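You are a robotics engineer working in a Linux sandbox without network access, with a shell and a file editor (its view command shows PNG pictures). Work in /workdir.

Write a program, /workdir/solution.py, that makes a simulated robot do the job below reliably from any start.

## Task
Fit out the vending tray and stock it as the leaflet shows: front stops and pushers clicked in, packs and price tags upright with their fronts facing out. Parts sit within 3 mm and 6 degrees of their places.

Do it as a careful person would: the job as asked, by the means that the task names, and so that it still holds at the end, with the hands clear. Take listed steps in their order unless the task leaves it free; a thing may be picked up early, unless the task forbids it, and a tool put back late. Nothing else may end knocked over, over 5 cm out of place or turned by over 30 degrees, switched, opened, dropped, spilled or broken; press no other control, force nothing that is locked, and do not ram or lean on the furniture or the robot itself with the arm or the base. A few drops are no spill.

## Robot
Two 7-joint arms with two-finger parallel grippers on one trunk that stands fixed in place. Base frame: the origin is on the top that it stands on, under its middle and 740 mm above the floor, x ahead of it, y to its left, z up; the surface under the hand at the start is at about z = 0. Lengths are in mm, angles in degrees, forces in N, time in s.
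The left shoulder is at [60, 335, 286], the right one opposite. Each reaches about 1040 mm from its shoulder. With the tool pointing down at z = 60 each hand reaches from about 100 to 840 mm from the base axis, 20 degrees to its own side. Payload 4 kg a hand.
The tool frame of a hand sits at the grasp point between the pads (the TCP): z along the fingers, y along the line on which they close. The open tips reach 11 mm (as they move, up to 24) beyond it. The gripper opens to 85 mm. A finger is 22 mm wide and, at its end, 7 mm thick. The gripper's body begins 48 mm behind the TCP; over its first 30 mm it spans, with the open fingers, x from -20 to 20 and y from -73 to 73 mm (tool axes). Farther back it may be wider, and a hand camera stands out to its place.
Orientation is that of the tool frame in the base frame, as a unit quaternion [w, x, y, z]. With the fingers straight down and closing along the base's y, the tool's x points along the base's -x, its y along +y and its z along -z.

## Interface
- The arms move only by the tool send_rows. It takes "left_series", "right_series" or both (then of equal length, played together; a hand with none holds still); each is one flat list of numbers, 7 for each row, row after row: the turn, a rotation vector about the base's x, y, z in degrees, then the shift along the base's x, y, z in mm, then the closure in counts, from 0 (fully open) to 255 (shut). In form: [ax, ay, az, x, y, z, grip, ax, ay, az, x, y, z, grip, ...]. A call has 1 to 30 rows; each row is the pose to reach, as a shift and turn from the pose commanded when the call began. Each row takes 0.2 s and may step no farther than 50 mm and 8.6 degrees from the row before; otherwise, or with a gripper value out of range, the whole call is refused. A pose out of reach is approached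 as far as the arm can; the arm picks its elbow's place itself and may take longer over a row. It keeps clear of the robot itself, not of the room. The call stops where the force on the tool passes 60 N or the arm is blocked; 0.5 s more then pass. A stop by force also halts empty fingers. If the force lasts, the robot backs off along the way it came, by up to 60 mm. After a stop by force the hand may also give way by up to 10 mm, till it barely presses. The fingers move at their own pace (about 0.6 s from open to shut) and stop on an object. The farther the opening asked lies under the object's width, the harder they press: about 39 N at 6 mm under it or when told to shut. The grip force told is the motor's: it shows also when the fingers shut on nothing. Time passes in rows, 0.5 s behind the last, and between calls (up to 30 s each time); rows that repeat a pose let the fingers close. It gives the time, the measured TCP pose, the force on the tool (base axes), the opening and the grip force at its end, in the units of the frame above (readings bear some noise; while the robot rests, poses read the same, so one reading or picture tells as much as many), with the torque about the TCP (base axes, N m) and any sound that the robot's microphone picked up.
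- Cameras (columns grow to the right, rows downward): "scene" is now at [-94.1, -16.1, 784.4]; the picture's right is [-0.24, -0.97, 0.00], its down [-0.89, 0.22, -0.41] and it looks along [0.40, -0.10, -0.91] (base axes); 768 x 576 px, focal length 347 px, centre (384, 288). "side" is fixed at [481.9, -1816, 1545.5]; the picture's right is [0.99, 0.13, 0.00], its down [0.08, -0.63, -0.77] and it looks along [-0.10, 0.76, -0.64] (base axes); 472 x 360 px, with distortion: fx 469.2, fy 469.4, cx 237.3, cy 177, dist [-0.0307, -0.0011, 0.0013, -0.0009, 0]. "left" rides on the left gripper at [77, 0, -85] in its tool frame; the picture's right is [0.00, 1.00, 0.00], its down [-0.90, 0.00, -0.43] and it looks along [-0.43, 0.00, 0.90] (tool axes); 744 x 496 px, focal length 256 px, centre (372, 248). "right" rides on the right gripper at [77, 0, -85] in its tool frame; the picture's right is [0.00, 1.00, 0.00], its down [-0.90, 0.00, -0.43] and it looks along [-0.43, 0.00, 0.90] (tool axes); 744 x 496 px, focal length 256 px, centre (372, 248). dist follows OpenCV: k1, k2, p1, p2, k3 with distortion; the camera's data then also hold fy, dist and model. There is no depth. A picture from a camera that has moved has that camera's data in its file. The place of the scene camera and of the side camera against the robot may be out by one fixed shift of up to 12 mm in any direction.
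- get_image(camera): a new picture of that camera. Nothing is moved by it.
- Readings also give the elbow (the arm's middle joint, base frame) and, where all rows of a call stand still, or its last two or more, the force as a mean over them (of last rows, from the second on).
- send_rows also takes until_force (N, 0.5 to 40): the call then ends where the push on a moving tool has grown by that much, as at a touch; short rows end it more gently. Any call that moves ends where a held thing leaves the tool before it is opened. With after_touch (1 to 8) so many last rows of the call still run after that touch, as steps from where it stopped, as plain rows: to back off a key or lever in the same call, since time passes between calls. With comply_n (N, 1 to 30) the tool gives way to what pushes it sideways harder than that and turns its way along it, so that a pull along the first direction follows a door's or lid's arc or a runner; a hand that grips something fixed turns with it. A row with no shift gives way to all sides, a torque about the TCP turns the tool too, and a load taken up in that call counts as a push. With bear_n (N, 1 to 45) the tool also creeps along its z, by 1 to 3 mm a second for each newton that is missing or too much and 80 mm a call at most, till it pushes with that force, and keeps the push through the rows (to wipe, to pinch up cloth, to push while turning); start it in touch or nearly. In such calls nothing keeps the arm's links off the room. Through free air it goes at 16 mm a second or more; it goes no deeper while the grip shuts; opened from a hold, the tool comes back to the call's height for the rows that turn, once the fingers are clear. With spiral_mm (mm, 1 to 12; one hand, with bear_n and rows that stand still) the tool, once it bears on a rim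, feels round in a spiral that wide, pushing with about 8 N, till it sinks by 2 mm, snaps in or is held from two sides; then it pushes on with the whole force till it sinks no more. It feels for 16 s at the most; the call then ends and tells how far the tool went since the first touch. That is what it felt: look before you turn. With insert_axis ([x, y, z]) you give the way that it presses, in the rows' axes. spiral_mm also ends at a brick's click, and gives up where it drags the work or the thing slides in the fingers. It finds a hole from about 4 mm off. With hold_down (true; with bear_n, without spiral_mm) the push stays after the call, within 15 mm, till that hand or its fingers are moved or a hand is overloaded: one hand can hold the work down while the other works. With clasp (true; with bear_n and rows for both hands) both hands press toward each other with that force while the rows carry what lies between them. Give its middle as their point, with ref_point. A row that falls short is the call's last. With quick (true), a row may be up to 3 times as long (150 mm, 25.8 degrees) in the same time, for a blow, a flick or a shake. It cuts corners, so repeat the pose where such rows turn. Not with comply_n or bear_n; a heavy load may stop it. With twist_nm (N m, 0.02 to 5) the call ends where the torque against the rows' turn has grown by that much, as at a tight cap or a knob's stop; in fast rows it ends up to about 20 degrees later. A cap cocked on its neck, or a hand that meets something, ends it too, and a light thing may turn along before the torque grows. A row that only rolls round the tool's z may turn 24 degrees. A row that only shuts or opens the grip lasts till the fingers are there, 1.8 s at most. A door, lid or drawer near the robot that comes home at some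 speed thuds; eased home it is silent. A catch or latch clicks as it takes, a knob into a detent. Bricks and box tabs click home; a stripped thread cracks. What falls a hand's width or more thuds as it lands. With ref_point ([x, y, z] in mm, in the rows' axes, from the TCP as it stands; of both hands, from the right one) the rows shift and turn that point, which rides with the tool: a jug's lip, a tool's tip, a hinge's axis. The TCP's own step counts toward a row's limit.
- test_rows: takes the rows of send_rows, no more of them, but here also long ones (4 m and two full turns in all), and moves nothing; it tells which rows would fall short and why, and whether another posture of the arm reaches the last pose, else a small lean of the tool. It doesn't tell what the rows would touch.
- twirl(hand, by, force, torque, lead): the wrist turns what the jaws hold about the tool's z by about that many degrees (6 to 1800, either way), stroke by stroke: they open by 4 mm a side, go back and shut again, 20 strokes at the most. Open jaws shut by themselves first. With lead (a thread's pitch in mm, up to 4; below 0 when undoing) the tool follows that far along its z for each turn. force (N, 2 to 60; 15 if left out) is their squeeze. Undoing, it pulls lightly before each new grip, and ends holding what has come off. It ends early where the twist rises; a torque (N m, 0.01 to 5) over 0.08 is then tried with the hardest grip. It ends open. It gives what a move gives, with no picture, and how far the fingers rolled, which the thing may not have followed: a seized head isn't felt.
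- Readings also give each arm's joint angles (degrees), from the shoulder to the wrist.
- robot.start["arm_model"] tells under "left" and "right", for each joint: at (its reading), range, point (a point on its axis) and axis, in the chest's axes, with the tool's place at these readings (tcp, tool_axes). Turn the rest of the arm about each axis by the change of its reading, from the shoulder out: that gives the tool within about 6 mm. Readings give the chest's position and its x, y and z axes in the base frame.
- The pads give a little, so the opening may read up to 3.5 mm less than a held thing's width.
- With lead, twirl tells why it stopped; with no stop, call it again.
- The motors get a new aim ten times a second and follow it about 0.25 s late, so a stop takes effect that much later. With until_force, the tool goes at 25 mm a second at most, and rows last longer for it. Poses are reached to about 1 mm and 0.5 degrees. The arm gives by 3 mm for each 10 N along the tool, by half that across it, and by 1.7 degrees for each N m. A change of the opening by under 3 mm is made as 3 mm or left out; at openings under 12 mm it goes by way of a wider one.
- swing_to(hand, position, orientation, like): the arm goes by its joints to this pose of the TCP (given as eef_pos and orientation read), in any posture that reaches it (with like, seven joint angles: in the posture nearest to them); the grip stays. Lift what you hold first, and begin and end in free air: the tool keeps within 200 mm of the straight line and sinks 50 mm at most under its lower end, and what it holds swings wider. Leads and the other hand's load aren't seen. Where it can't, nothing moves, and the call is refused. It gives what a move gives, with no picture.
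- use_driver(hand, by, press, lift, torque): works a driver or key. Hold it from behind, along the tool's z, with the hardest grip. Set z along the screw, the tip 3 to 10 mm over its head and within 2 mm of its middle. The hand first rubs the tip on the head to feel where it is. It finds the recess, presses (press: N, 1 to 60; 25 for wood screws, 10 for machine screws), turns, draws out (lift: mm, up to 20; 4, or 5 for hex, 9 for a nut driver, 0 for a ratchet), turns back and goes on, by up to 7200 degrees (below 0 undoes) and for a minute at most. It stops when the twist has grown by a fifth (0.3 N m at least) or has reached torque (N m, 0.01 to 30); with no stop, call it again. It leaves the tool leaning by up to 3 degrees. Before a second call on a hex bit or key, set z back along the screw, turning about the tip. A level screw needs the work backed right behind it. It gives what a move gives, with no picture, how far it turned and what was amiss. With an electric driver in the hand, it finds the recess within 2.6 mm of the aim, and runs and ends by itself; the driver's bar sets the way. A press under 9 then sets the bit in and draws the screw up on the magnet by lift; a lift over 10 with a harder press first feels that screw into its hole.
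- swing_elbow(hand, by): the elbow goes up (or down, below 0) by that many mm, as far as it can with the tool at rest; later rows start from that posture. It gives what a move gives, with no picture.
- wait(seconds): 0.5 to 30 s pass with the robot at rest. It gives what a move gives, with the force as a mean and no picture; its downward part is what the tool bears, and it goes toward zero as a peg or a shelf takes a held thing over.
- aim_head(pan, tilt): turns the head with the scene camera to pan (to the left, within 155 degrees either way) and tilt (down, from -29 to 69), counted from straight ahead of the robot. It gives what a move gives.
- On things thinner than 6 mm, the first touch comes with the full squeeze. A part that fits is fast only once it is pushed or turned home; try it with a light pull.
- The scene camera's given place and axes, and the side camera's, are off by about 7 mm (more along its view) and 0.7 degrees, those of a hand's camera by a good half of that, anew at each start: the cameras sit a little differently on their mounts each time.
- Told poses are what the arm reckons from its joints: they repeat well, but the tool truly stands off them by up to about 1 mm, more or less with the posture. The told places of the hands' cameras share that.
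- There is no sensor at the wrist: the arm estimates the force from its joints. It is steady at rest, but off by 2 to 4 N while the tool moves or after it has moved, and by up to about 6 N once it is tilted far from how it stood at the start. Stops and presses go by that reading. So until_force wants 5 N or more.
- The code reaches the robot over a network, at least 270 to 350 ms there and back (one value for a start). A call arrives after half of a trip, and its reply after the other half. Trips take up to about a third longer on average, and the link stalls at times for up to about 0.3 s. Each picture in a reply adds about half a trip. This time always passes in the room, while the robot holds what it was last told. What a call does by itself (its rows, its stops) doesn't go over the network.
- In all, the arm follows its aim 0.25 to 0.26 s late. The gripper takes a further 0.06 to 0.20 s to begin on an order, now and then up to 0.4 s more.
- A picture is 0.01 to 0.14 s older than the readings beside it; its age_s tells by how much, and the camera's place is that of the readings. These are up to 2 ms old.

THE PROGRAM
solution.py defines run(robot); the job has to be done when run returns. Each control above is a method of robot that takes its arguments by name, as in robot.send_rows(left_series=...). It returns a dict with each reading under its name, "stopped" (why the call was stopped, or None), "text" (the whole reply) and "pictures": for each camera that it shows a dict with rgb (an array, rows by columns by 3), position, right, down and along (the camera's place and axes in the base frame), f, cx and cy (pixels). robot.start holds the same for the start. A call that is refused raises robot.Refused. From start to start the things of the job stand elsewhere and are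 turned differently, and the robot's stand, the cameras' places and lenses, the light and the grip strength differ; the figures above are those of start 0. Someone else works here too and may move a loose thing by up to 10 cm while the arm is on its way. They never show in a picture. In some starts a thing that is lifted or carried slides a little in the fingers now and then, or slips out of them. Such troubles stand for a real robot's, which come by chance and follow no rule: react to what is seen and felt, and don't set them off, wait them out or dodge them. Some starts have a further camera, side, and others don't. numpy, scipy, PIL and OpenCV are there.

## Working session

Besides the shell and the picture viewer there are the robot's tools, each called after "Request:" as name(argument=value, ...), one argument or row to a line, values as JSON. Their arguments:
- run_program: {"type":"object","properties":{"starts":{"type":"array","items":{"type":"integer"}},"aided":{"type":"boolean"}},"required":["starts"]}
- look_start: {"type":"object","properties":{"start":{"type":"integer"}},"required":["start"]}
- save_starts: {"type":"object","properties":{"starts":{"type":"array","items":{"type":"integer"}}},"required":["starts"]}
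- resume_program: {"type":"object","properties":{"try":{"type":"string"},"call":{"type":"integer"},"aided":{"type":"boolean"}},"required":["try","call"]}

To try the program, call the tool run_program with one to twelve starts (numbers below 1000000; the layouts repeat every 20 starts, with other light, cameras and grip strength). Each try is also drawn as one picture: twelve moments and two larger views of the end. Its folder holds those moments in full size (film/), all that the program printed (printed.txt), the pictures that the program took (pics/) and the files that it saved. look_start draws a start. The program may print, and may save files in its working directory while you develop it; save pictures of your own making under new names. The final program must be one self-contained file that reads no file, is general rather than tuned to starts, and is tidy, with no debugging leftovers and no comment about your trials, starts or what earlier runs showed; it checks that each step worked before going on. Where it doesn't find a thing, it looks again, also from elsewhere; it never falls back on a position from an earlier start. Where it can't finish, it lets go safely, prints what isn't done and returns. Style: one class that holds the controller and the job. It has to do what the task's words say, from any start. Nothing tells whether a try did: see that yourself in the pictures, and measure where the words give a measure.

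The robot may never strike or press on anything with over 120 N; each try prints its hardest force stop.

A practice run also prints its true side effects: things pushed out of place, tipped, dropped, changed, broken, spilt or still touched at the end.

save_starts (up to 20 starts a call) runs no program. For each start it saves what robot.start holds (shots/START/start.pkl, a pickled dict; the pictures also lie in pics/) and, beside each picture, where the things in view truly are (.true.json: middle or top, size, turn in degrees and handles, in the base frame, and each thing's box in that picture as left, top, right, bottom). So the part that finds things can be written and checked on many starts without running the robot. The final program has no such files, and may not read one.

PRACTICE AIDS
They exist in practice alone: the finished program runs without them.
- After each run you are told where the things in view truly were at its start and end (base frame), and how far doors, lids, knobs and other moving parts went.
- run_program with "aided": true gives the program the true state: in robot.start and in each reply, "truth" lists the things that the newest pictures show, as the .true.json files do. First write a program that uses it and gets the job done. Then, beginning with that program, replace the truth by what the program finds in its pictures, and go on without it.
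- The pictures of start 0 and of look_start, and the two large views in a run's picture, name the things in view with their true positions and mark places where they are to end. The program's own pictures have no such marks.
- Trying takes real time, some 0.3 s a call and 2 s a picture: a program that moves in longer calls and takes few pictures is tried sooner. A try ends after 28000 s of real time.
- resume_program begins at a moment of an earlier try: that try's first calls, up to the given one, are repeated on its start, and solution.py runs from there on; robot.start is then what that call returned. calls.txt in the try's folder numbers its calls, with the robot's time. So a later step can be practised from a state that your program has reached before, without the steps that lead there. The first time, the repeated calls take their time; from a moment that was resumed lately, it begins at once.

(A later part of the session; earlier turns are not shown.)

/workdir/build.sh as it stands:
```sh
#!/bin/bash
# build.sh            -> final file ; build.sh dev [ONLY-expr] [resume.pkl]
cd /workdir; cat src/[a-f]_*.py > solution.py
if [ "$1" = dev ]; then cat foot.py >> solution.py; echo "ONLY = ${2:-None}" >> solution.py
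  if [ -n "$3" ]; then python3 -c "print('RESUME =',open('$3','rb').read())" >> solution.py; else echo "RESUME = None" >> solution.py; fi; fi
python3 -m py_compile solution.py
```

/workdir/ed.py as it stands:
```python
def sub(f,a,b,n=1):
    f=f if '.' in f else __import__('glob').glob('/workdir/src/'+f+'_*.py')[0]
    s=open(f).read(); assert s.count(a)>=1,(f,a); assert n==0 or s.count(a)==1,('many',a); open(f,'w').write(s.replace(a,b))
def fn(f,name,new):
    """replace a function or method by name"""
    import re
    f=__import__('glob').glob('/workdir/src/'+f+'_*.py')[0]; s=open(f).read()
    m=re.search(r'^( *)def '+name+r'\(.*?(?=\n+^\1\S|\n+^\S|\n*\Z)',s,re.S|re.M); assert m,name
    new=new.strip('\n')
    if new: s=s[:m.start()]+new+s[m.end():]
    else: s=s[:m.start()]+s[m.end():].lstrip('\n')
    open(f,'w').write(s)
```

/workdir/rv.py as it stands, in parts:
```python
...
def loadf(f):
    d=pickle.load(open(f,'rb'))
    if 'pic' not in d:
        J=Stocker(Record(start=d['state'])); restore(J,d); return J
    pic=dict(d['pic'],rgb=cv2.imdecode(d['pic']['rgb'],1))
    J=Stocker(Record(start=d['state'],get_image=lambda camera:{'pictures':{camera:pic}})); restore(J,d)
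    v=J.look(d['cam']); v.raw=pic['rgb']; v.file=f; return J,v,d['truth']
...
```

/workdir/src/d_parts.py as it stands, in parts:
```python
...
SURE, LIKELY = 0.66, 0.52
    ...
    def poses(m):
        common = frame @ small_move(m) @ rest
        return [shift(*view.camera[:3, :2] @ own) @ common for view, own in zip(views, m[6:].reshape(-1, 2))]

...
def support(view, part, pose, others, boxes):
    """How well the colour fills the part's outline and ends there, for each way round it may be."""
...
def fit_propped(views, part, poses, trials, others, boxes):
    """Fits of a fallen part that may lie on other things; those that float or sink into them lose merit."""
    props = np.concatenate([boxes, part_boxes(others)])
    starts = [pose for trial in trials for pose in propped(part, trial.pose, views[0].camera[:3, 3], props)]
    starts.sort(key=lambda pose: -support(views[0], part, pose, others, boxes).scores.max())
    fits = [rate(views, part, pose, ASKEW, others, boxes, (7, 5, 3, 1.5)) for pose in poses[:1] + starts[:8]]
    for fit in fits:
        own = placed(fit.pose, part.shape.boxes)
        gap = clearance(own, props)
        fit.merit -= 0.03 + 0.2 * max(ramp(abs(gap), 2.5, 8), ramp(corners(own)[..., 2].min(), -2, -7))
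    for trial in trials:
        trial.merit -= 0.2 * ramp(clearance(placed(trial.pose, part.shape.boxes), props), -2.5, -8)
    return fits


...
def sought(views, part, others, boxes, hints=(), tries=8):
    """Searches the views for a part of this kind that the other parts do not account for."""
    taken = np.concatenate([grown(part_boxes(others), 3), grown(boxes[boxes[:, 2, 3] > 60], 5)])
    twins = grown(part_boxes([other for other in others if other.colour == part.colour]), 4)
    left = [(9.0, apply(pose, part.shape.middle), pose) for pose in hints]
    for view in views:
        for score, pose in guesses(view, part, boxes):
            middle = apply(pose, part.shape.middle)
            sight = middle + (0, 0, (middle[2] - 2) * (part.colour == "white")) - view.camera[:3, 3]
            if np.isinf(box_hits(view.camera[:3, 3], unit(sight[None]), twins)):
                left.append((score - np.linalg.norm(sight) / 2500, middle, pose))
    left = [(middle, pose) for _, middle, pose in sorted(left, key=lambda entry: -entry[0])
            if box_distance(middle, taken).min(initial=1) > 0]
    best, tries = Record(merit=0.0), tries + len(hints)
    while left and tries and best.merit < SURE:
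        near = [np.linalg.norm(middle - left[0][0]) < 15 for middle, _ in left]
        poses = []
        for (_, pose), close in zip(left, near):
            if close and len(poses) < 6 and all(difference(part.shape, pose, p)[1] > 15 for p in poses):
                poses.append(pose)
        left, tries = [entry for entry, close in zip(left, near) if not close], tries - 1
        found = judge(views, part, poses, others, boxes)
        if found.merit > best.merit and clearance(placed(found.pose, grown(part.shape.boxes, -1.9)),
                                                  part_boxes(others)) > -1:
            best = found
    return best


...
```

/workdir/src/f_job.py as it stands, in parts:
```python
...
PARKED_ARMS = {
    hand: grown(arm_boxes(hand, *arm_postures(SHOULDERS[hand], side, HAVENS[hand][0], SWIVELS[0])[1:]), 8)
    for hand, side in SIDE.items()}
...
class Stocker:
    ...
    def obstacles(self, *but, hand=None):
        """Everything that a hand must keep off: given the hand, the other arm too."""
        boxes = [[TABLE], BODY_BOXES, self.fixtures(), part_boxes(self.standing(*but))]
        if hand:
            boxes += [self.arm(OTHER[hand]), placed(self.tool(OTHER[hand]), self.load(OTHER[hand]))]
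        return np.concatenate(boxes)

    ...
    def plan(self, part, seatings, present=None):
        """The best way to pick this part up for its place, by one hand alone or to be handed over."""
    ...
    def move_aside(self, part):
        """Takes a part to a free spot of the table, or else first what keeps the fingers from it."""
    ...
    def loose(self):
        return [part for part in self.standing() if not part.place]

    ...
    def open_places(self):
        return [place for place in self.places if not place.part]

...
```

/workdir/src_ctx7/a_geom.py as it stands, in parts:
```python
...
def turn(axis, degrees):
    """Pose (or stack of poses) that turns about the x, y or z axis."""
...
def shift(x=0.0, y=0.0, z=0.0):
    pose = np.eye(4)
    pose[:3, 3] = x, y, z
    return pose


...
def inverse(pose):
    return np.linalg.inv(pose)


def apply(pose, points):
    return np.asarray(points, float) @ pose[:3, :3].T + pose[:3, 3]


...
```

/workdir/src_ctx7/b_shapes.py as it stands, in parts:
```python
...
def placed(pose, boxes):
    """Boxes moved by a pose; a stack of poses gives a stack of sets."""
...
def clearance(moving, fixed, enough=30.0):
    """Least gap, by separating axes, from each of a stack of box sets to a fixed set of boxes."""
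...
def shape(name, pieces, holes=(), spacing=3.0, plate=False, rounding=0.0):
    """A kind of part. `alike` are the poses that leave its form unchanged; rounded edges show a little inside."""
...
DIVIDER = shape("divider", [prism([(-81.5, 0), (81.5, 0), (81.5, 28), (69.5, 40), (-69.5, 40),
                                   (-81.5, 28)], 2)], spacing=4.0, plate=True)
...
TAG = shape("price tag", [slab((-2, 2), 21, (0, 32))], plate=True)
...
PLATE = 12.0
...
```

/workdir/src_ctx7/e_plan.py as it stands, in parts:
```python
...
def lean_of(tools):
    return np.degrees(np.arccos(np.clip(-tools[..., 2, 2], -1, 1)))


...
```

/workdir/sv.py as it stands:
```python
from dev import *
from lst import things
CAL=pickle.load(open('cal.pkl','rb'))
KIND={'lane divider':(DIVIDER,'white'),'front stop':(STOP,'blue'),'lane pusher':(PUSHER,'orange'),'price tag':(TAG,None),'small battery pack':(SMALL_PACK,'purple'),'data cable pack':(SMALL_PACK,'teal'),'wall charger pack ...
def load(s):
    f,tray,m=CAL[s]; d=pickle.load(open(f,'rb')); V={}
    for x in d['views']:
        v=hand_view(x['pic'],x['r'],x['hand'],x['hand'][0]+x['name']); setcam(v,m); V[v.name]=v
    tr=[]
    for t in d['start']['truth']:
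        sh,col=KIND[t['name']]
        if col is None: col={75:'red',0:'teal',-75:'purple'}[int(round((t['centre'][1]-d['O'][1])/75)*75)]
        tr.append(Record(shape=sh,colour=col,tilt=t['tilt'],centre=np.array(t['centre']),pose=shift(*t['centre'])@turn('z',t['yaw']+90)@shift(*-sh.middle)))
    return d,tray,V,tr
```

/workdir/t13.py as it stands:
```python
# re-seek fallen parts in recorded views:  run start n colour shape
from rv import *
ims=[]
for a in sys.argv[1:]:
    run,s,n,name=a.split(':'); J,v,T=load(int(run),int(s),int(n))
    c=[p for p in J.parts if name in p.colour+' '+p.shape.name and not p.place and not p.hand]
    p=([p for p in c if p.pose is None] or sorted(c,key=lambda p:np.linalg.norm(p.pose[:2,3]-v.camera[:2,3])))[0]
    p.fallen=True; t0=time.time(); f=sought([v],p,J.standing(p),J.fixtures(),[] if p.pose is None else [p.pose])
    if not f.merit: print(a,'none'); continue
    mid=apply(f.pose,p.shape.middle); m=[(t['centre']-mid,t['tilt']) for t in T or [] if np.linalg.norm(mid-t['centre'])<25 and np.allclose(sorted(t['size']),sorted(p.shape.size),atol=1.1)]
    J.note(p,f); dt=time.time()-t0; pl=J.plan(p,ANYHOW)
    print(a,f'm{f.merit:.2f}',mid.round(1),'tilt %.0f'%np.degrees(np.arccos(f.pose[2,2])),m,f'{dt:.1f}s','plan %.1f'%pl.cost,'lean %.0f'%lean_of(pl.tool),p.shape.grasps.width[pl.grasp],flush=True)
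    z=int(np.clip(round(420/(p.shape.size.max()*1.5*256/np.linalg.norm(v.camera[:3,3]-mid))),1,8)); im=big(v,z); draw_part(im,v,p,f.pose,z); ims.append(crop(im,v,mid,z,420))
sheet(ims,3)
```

```bash
cd /workdir && export OMP_NUM_THREADS=1 && python3 - <<'E'
from ed import *
sub('d','''    starts.sort(key=lambda pose: -support(views[0], part, pose, others, boxes).scores.max())
''','')
sub('d','for pose in poses[:1] + starts[:8]]','for pose in poses[:1] + starts]')
sub('d','while left and tries and best.merit < SURE:','while left and tries and best.merit < SURE + 0.12 * part.fallen:')
E
./build.sh dev; cat dev.py | head -30; python3 t13.py 16:49:44:pusher 16:49:50:pusher 13:33:47:pusher 16:50:28:divider
```

```text
import pickle,glob,json,time,sys
for f in sorted(glob.glob('/workdir/src/[a-f]_*.py')): exec(compile(open(f).read(),f,'exec'))
np.set_printoptions(precision=2,suppress=True,linewidth=170)
def tool_of(r,h):
    T=shift(*r[h+'_eef_pos']); T[:3,:3]=Rotation.from_quat(r[h+'_orientation'],scalar_first=True).as_matrix(); return T
def hand_view(pic,r,h,name=''):
    v=make_view(pic); v.hand=h; v.name=name; v.tool=tool_of(r,h); v.raw=pic['rgb']; v.gap=r[h+'_finger_gap']
    v.screens=placed(v.tool,gripper_boxes(v.gap)[:-3]); v.blind=box_mask(v,grown(v.screens,4)); return v
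def snapview(f,h):
    d=pickle.load(open(f,'rb')); return hand_view(d['pic'],d['r'],h,f.split('snap_')[1][:-4])
def calib(views,tray):
    S=[]
    for v in views:
        sc,p=match_tray(v,tray[:2,3],30,[np.degrees(np.arctan2(tray[1,0],tray[0,0]))],1.5)
        p,e,n=fit_lines(v,STRIPES,p,np.array([5,5,8,1,1,2.]),reaches=(7,4,2)); S.append((v,e)); v.q=(round(sc,2),n)
    return calibrate(S,tray)
def setcam(v,mounts):
    v.camera=v.told@mounts[v.hand]; v.blind=box_mask(v,grown(v.screens,1.5))
def draw_boxes(im,v,B,s=1,col=(0,255,0)):
    for c in corners(B):
        if ((c-v.camera[:3,3])@v.camera[:3,2]).min()<5: continue
        p=(project(v,c)+.5)*s-.5
        for i in range(8):
            for b in(1,2,4):
                if not i&b: cv2.line(im,tuple(np.int32(p[i]*8).tolist()),tuple(np.int32(p[i|b]*8).tolist()),col,1,cv2.LINE_AA,3)
def big(v,s): return cv2.resize(np.ascontiguousarray(v.raw[:,:,::-1]),None,fx=s,fy=s,interpolation=cv2.INTER_CUBIC)
def sheet(ims,cols,name='a'):
    h=max(i.shape[0] for i in ims); w=max(i.shape[1] for i in ims); W=np.zeros((h*((len(ims)+cols-1)//cols),w*cols,3),np.uint8)
    for k,i in enumerate(ims): W[(k//cols)*h:(k//cols)*h+i.shape[0],(k%cols)*w:(k%cols)*w+i.shape[1]]=i
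    cv2.imwrite(f'/workdir/pics/{name}.png',W)
16:49:44:pusher m0.87 [367.  289.5  21.5] tilt 59 [] 1.9s plan 1.9 lean 30 40.0
16:49:50:pusher m0.82 [368.4 290.4  23.8] tilt 59 [] 1.8s plan 1.3 lean 14 40.0
13:33:47:pusher m0.77 [416. 246.  29.] tilt 76 [(array([-1.03, -0.02,  1.03]), 74)] 3.7s plan 0.4 lean 1 4.0
16:50:28:divider m0.92 [353.9 254.8  20.3] tilt 85 [] 0.7s plan 1.9 lean 5 40
```

View /workdir/pics/a.png

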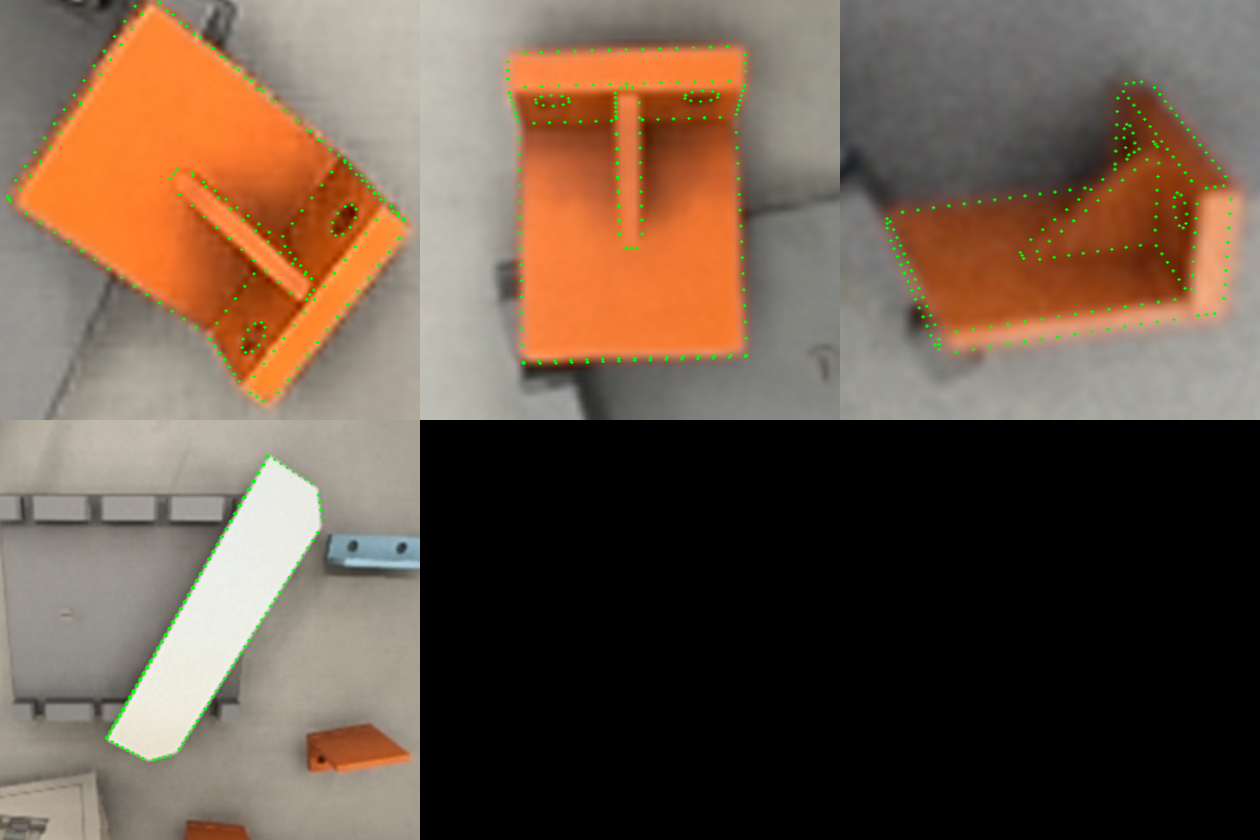

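```bash
cd /workdir && export OMP_NUM_THREADS=1 && python3 - <<'E'
from ed import *
sub('f','SWIVELS[0])[1:]), 8)','SWIVELS[0])[1:]), 14)')
E
(timeout 550 python3 t9.py 8 2 > /tmp/a.txt 2>&1 &) ; timeout 550 python3 t9.py 15 9 > /tmp/b.txt 2>&1; sleep 5; cut -c1-700 /tmp/a.txt /tmp/b.txt
```

```text
## 15 [ 336. -100.] 12 worst (np.float64(-0.5799637627225694), 'right', array([ 339., -380.,  275.])) 158
missing price tag
teal price tag at x -100, y -70: no teal price tag is to be found
teal price tag at x -100, y -70: no teal price tag is to be found
teal price tag at x -100, y -70: no teal price tag is to be found
teal price tag at x -100, y -70: no teal price tag is to be found
teal price tag at x -100, y -70: no teal price tag is to be found
teal price tag at x -100, y -70: no teal price tag is to be found
teal price tag at x -100, y -70: no teal price tag is to be found
teal price tag at x -100, y -70: no teal price tag is to be found
teal price tag at x -100, y -70: no teal price tag is to be found
teal price tag at x -100, y -70: no teal price tag is to be found
teal price tag at x -100, y -70: no teal price tag is to be found
teal price tag at x -100, y -70: no teal price tag is to be found
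Not done: teal price tag at x -100, y -70; purple small pack at x -22, y 70; purple small pack at x -49, y 70; teal small pack at x -22, y -70; teal small pack at x -49, y -70; red large pack at x -36, y 0
    [l-1.0] di:l [l-1.0] di:l [l-0.9] di:l [l-1.0] di:l [r0.0] fr:r [r0.2] fr:r [rH6.2] fr:l [l-0.8] pu:l [l-0.8] pu:l [r0.9] pu:r [rH6.2] pr:l [l-0.7] pr:l | worst (np.float64(0.7885546291186912), 'right', array([ 340., -422.,  277.])) j7 158 rows 1430 95s
Traceback (most recent call last):
  File "/workdir/t9.py", line 53, in <module>
    f,tray,m=CAL[s]; d=pickle.load(open(f,'rb')); F=pickle.load(open(f'found/found{s}.pkl','rb')); t0=time.time()
             ~~~^^^
KeyError: 9
```

```bash
cd /workdir && sleep 45; cut -c1-700 /tmp/a.txt; ls found; pgrep -f t9.py
```

```text
## 8 [335.  50.] 12 worst (np.float64(9.7554291280064), 'right', array([ 359., -546.,  290.])) 154
The tray is fitted out and stocked.
    [l-1.0] di:l [l-1.0] di:l [l-1.0] di:l [lH5.3] di:r [r0.0] fr:r [r0.8] fr:r ASIDE [r0.7/15] [r0.0] fr:r [l-0.8] pu:l [l-0.8] pu:l [lH5.0] pu:r [r-0.7] pr:r [r-0.7] [r-0.7] pr:r [r-0.7] pr:r [r-0.4] sm:r [l-0.4] sm:l [l-0.8] sm:l [l-0.4] sm:l [l-0.8] la:l | worst (np.float64(6.76680782742689), 'right', array([ 286., -186.,  174.])) j7 154 rows 1901 126s
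found0.pkl
found1.pkl
found10.pkl
found12.pkl
found13.pkl
found14.pkl
found15.pkl
found17.pkl
found18.pkl
found19.pkl
found2.pkl
found3.pkl
found7.pkl
found8.pkl
s0.pkl
s10.pkl
s12.pkl
s13.pkl
s14.pkl
s17.pkl
s2.pkl
s3.pkl
s4.pkl
s5.pkl
s6.pkl
s8.pkl
6876
6879
```

```bash
cd /workdir && export OMP_NUM_THREADS=1 && cut -c1-700 /tmp/a.txt | tail -3; cat > t14.py <<'E'
# offline: a part lies somewhere on the partly stocked tray; what would move_aside do?
from rv import *
import collections
run,s=16,int(sys.argv[1]); rng=np.random.default_rng(int(sys.argv[2]))
cs=sorted(glob.glob(f'runs/{run:03d}_start{s}/c*.pkl'))
stages={}
for c in cs:
    J=loadf(c); stages.setdefault(18-len(J.open_places()),c)
for n in map(int,sys.argv[3:]):
  res=[]
  for trial in range(6):
    J=loadf(stages[n]); pl=J.open_places()[0]
    p=[p for p in J.loose() if (p.shape,p.colour)==(pl.shape,pl.colour)][0]
    boxes=J.obstacles(p)[1:]
    while True:
        rest=p.shape.rests[rng.integers(len(p.shape.rests))]
        if p.shape in (TAG,DIVIDER): rest=p.shape.rests[-1]
        P=J.tray@shift(rng.uniform(-90,60),rng.uniform(-130,130),PLATE+.01)@turn('z',rng.uniform(0,360))@rest
        if clearance(placed(P,p.shape.boxes),boxes)>-0.3: break
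    p.pose=P; p.last=P[:3,3]; t0=time.time(); out=[]
    J.pick=lambda plan,se: (out.append(f'pick {plan.part.shape.name} {"self" if plan.part is p else "other"} c{plan.cost:.1f} w{plan.part.shape.grasps.width[plan.grasp]:.0f} lean{lean_of(plan.tool):.0f}'),plan)[1]
    J.put_down=lambda h:None; J.park=lambda h:None; J.travel=lambda *a,**k:None; J.feel=lambda *a,**k:None; J.glide=lambda *a:None
    try: J.move_aside(p)
    except RuntimeError as e: out.append(str(e))
    if p.pose is None: out.append(f'drag {(p.last-apply(P,p.shape.middle)).round()}')
    print(n,p.shape.name,apply(inverse(J.tray)@P,p.shape.middle).round(),'up',P[2,:3].round(1),out,f'{time.time()-t0:.0f}s',flush=True)
E
(timeout 560 python3 t14.py 40 1 5 8 11 > /tmp/a.txt 2>&1 &) ; timeout 560 python3 t14.py 41 2 2 12 14 16 > /tmp/b.txt 2>&1; sleep 5; cut -c1-200 /tmp/a.txt /tmp/b.txt
```

```text
## 8 [335.  50.] 12 worst (np.float64(9.7554291280064), 'right', array([ 359., -546.,  290.])) 154
The tray is fitted out and stocked.
    [l-1.0] di:l [l-1.0] di:l [l-1.0] di:l [lH5.3] di:r [r0.0] fr:r [r0.8] fr:r ASIDE [r0.7/15] [r0.0] fr:r [l-0.8] pu:l [l-0.8] pu:l [lH5.0] pu:r [r-0.7] pr:r [r-0.7] [r-0.7] pr:r [r-0.7] pr:r [r-0.4] sm:r [l-0.4] sm:l [l-0.8] sm:l [l-0.4] sm:l [l-0.8] la:l | worst (np.float64(6.76680782742689), 'right', array([ 286., -186.,  174.])) j7 154 rows 1901 126s
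5 front stop [-43. -20.  37.] up [ 0. -1.  0.] ['pick front stop self c2.2 w3 lean15'] 1s
5 front stop [  -8. -123.   37.] up [0. 1. 0.] ['pick front stop self c1.1 w3 lean15'] 1s
5 front stop [-59. -62.  37.] up [0. 1. 0.] ['pick front stop self c1.0 w3 lean15'] 0s
5 front stop [-13.  66.  37.] up [ 0. -1.  0.] ['pick front stop self c0.3 w3 lean0'] 1s
5 front stop [ 35. -57.  37.] up [0. 1. 0.] ['pick divider other c0.3 w4 lean15'] 5s
5 front stop [  -2. -124.   27.] up [0. 0. 1.] ['pick front stop self c0.9 w3 lean15'] 1s
8 pusher [ -31. -128.   32.] up [ 0. -1.  0.] ['pick pusher self c0.3 w4 lean0'] 1s
8 pusher [ 18. -58.  32.] up [ 0. -1.  0.] ['pick pusher self c0.3 w4 lean0'] 1s
8 pusher [ 32. 125.  32.] up [ 0. -1.  0.] ['pick pusher self c3.2 w4 lean0'] 1s
8 pusher [-27.  -7.  25.] up [1. 0. 0.] ['pick divider other c0.2 w4 lean0'] 5s
8 pusher [ -7. -20.  32.] up [0. 1. 0.] ['pick pusher self c0.2 w4 lean0'] 1s
8 pusher [ 42. -76.  32.] up [ 0. -1.  0.] ['pick pusher self c0.3 w4 lean0'] 1s
11 price tag [-43. -64.  14.] up [1. 0. 0.] ['pick divider other c0.4 w4 lean15'] 4s
11 price tag [-32. -68.  14.] up [1. 0. 0.] ['pick divider other c0.3 w4 lean0'] 4s
11 price tag [  36. -127.   14.] up [1. 0. 0.] ['pick price tag self c3.7 w32 lean0'] 0s
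11 price tag [   8. -129.   14.] up [1. 0. 0.] ['pick price tag self c2.7 w32 lean0'] 0s
11 price tag [-40. -10.  14.] up [1. 0. 0.] ['pick divider other c0.3 w4 lean0'] 4s
11 price tag [-43. -76.  14.] up [1. 0. 0.] ['pick divider other c0.4 w4 lean15'] 4s
2 divider [-46. 111.  14.] up [0. 1. 0.] ['pick divider self c2.3 w40 lean0'] 1s
2 divider [-27.  54.  14.] up [0. 1. 0.] ['pick divider self c1.3 w40 lean0'] 1s
2 divider [-36.  84.  14.] up [0. 1. 0.] ['pick divider self c1.6 w40 lean0'] 1s
2 divider [-29.  95.  14.] up [0. 1. 0.] ['pick divider self c1.6 w40 lean0'] 1s
2 divider [-22.  96.  14.] up [0. 1. 0.] ['pick divider self c1.6 w40 lean0'] 1s
2 divider [-27. 119.  14.] up [0. 1. 0.] ['pick divider self c1.6 w40 lean0'] 1s
12 price tag [ -16. -129.   14.] up [1. 0. 0.] ['pick price tag self c1.9 w42 lean0'] 0s
12 price tag [  14. -129.   14.] up [1. 0. 0.] ['pick price tag self c3.5 w32 lean0'] 0s
12 price tag [ 16. 125.  14.] up [1. 0. 0.] ['pick price tag self c2.2 w42 lean0'] 0s
12 price tag [ 33. 129.  14.] up [1. 0. 0.] ['pick price tag self c3.7 w42 lean0'] 0s
12 price tag [-39. -74.  14.] up [1. 0. 0.] ['pick divider other c0.2 w4 lean0'] 4s
12 price tag [ 31. 127.  14.] up [1. 0. 0.] ['pick price tag self c4.2 w32 lean0'] 0s
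14 small pack [ 15. 129.  49.] up [0. 0. 1.] ['pick small pack self c0.3 w25 lean0'] 2s
14 small pack [43.  3. 49.] up [0. 0. 1.] ['pick small pack self c0.2 w25 lean0'] 3s
14 small pack [-39.   9.  49.] up [0. 0. 1.] ['pick small pack self c0.2 w50 lean0'] 3s
14 small pack [-26. 128.  49.] up [0. 0. 1.] ['pick small pack self c0.3 w25 lean0'] 3s
14 small pack [-27. 128.  37.] up [0. 1. 0.] ['pick small pack self c2.2 w25 lean0'] 1s
14 small pack [-55. 129.  49.] up [0. 0. 1.] ['pick small pack self c0.3 w25 lean0'] 2s
16 small pack [  25. -119.   49.] up [0. 0. 1.] ['pick small pack self c0.3 w25 lean0'] 2s
16 small pack [-36. 127.  49.] up [0. 0. 1.] ['pick small pack self c0.3 w50 lean0'] 3s
16 small pack [ -39. -126.   37.] up [0. 1. 0.] ['pick small pack self c2.1 w25 lean0'] 1s
16 small pack [ -25. -127.   37.] up [0. 1. 0.] ['pick small pack self c5.8 w25 lean60'] 1s
16 small pack [ -43. -126.   49.] up [0. 0. 1.] ['pick small pack self c0.3 w50 lean0'] 2s
16 small pack [ -24. -122.   49.] up [0. 0. 1.] ['pick small pack self c0.3 w50 lean0'] 2s
```

```bash
cd /workdir && ./build.sh dev && rm -rf src_ctx9 && cp -r src src_ctx9
```

```text
(no output)
```

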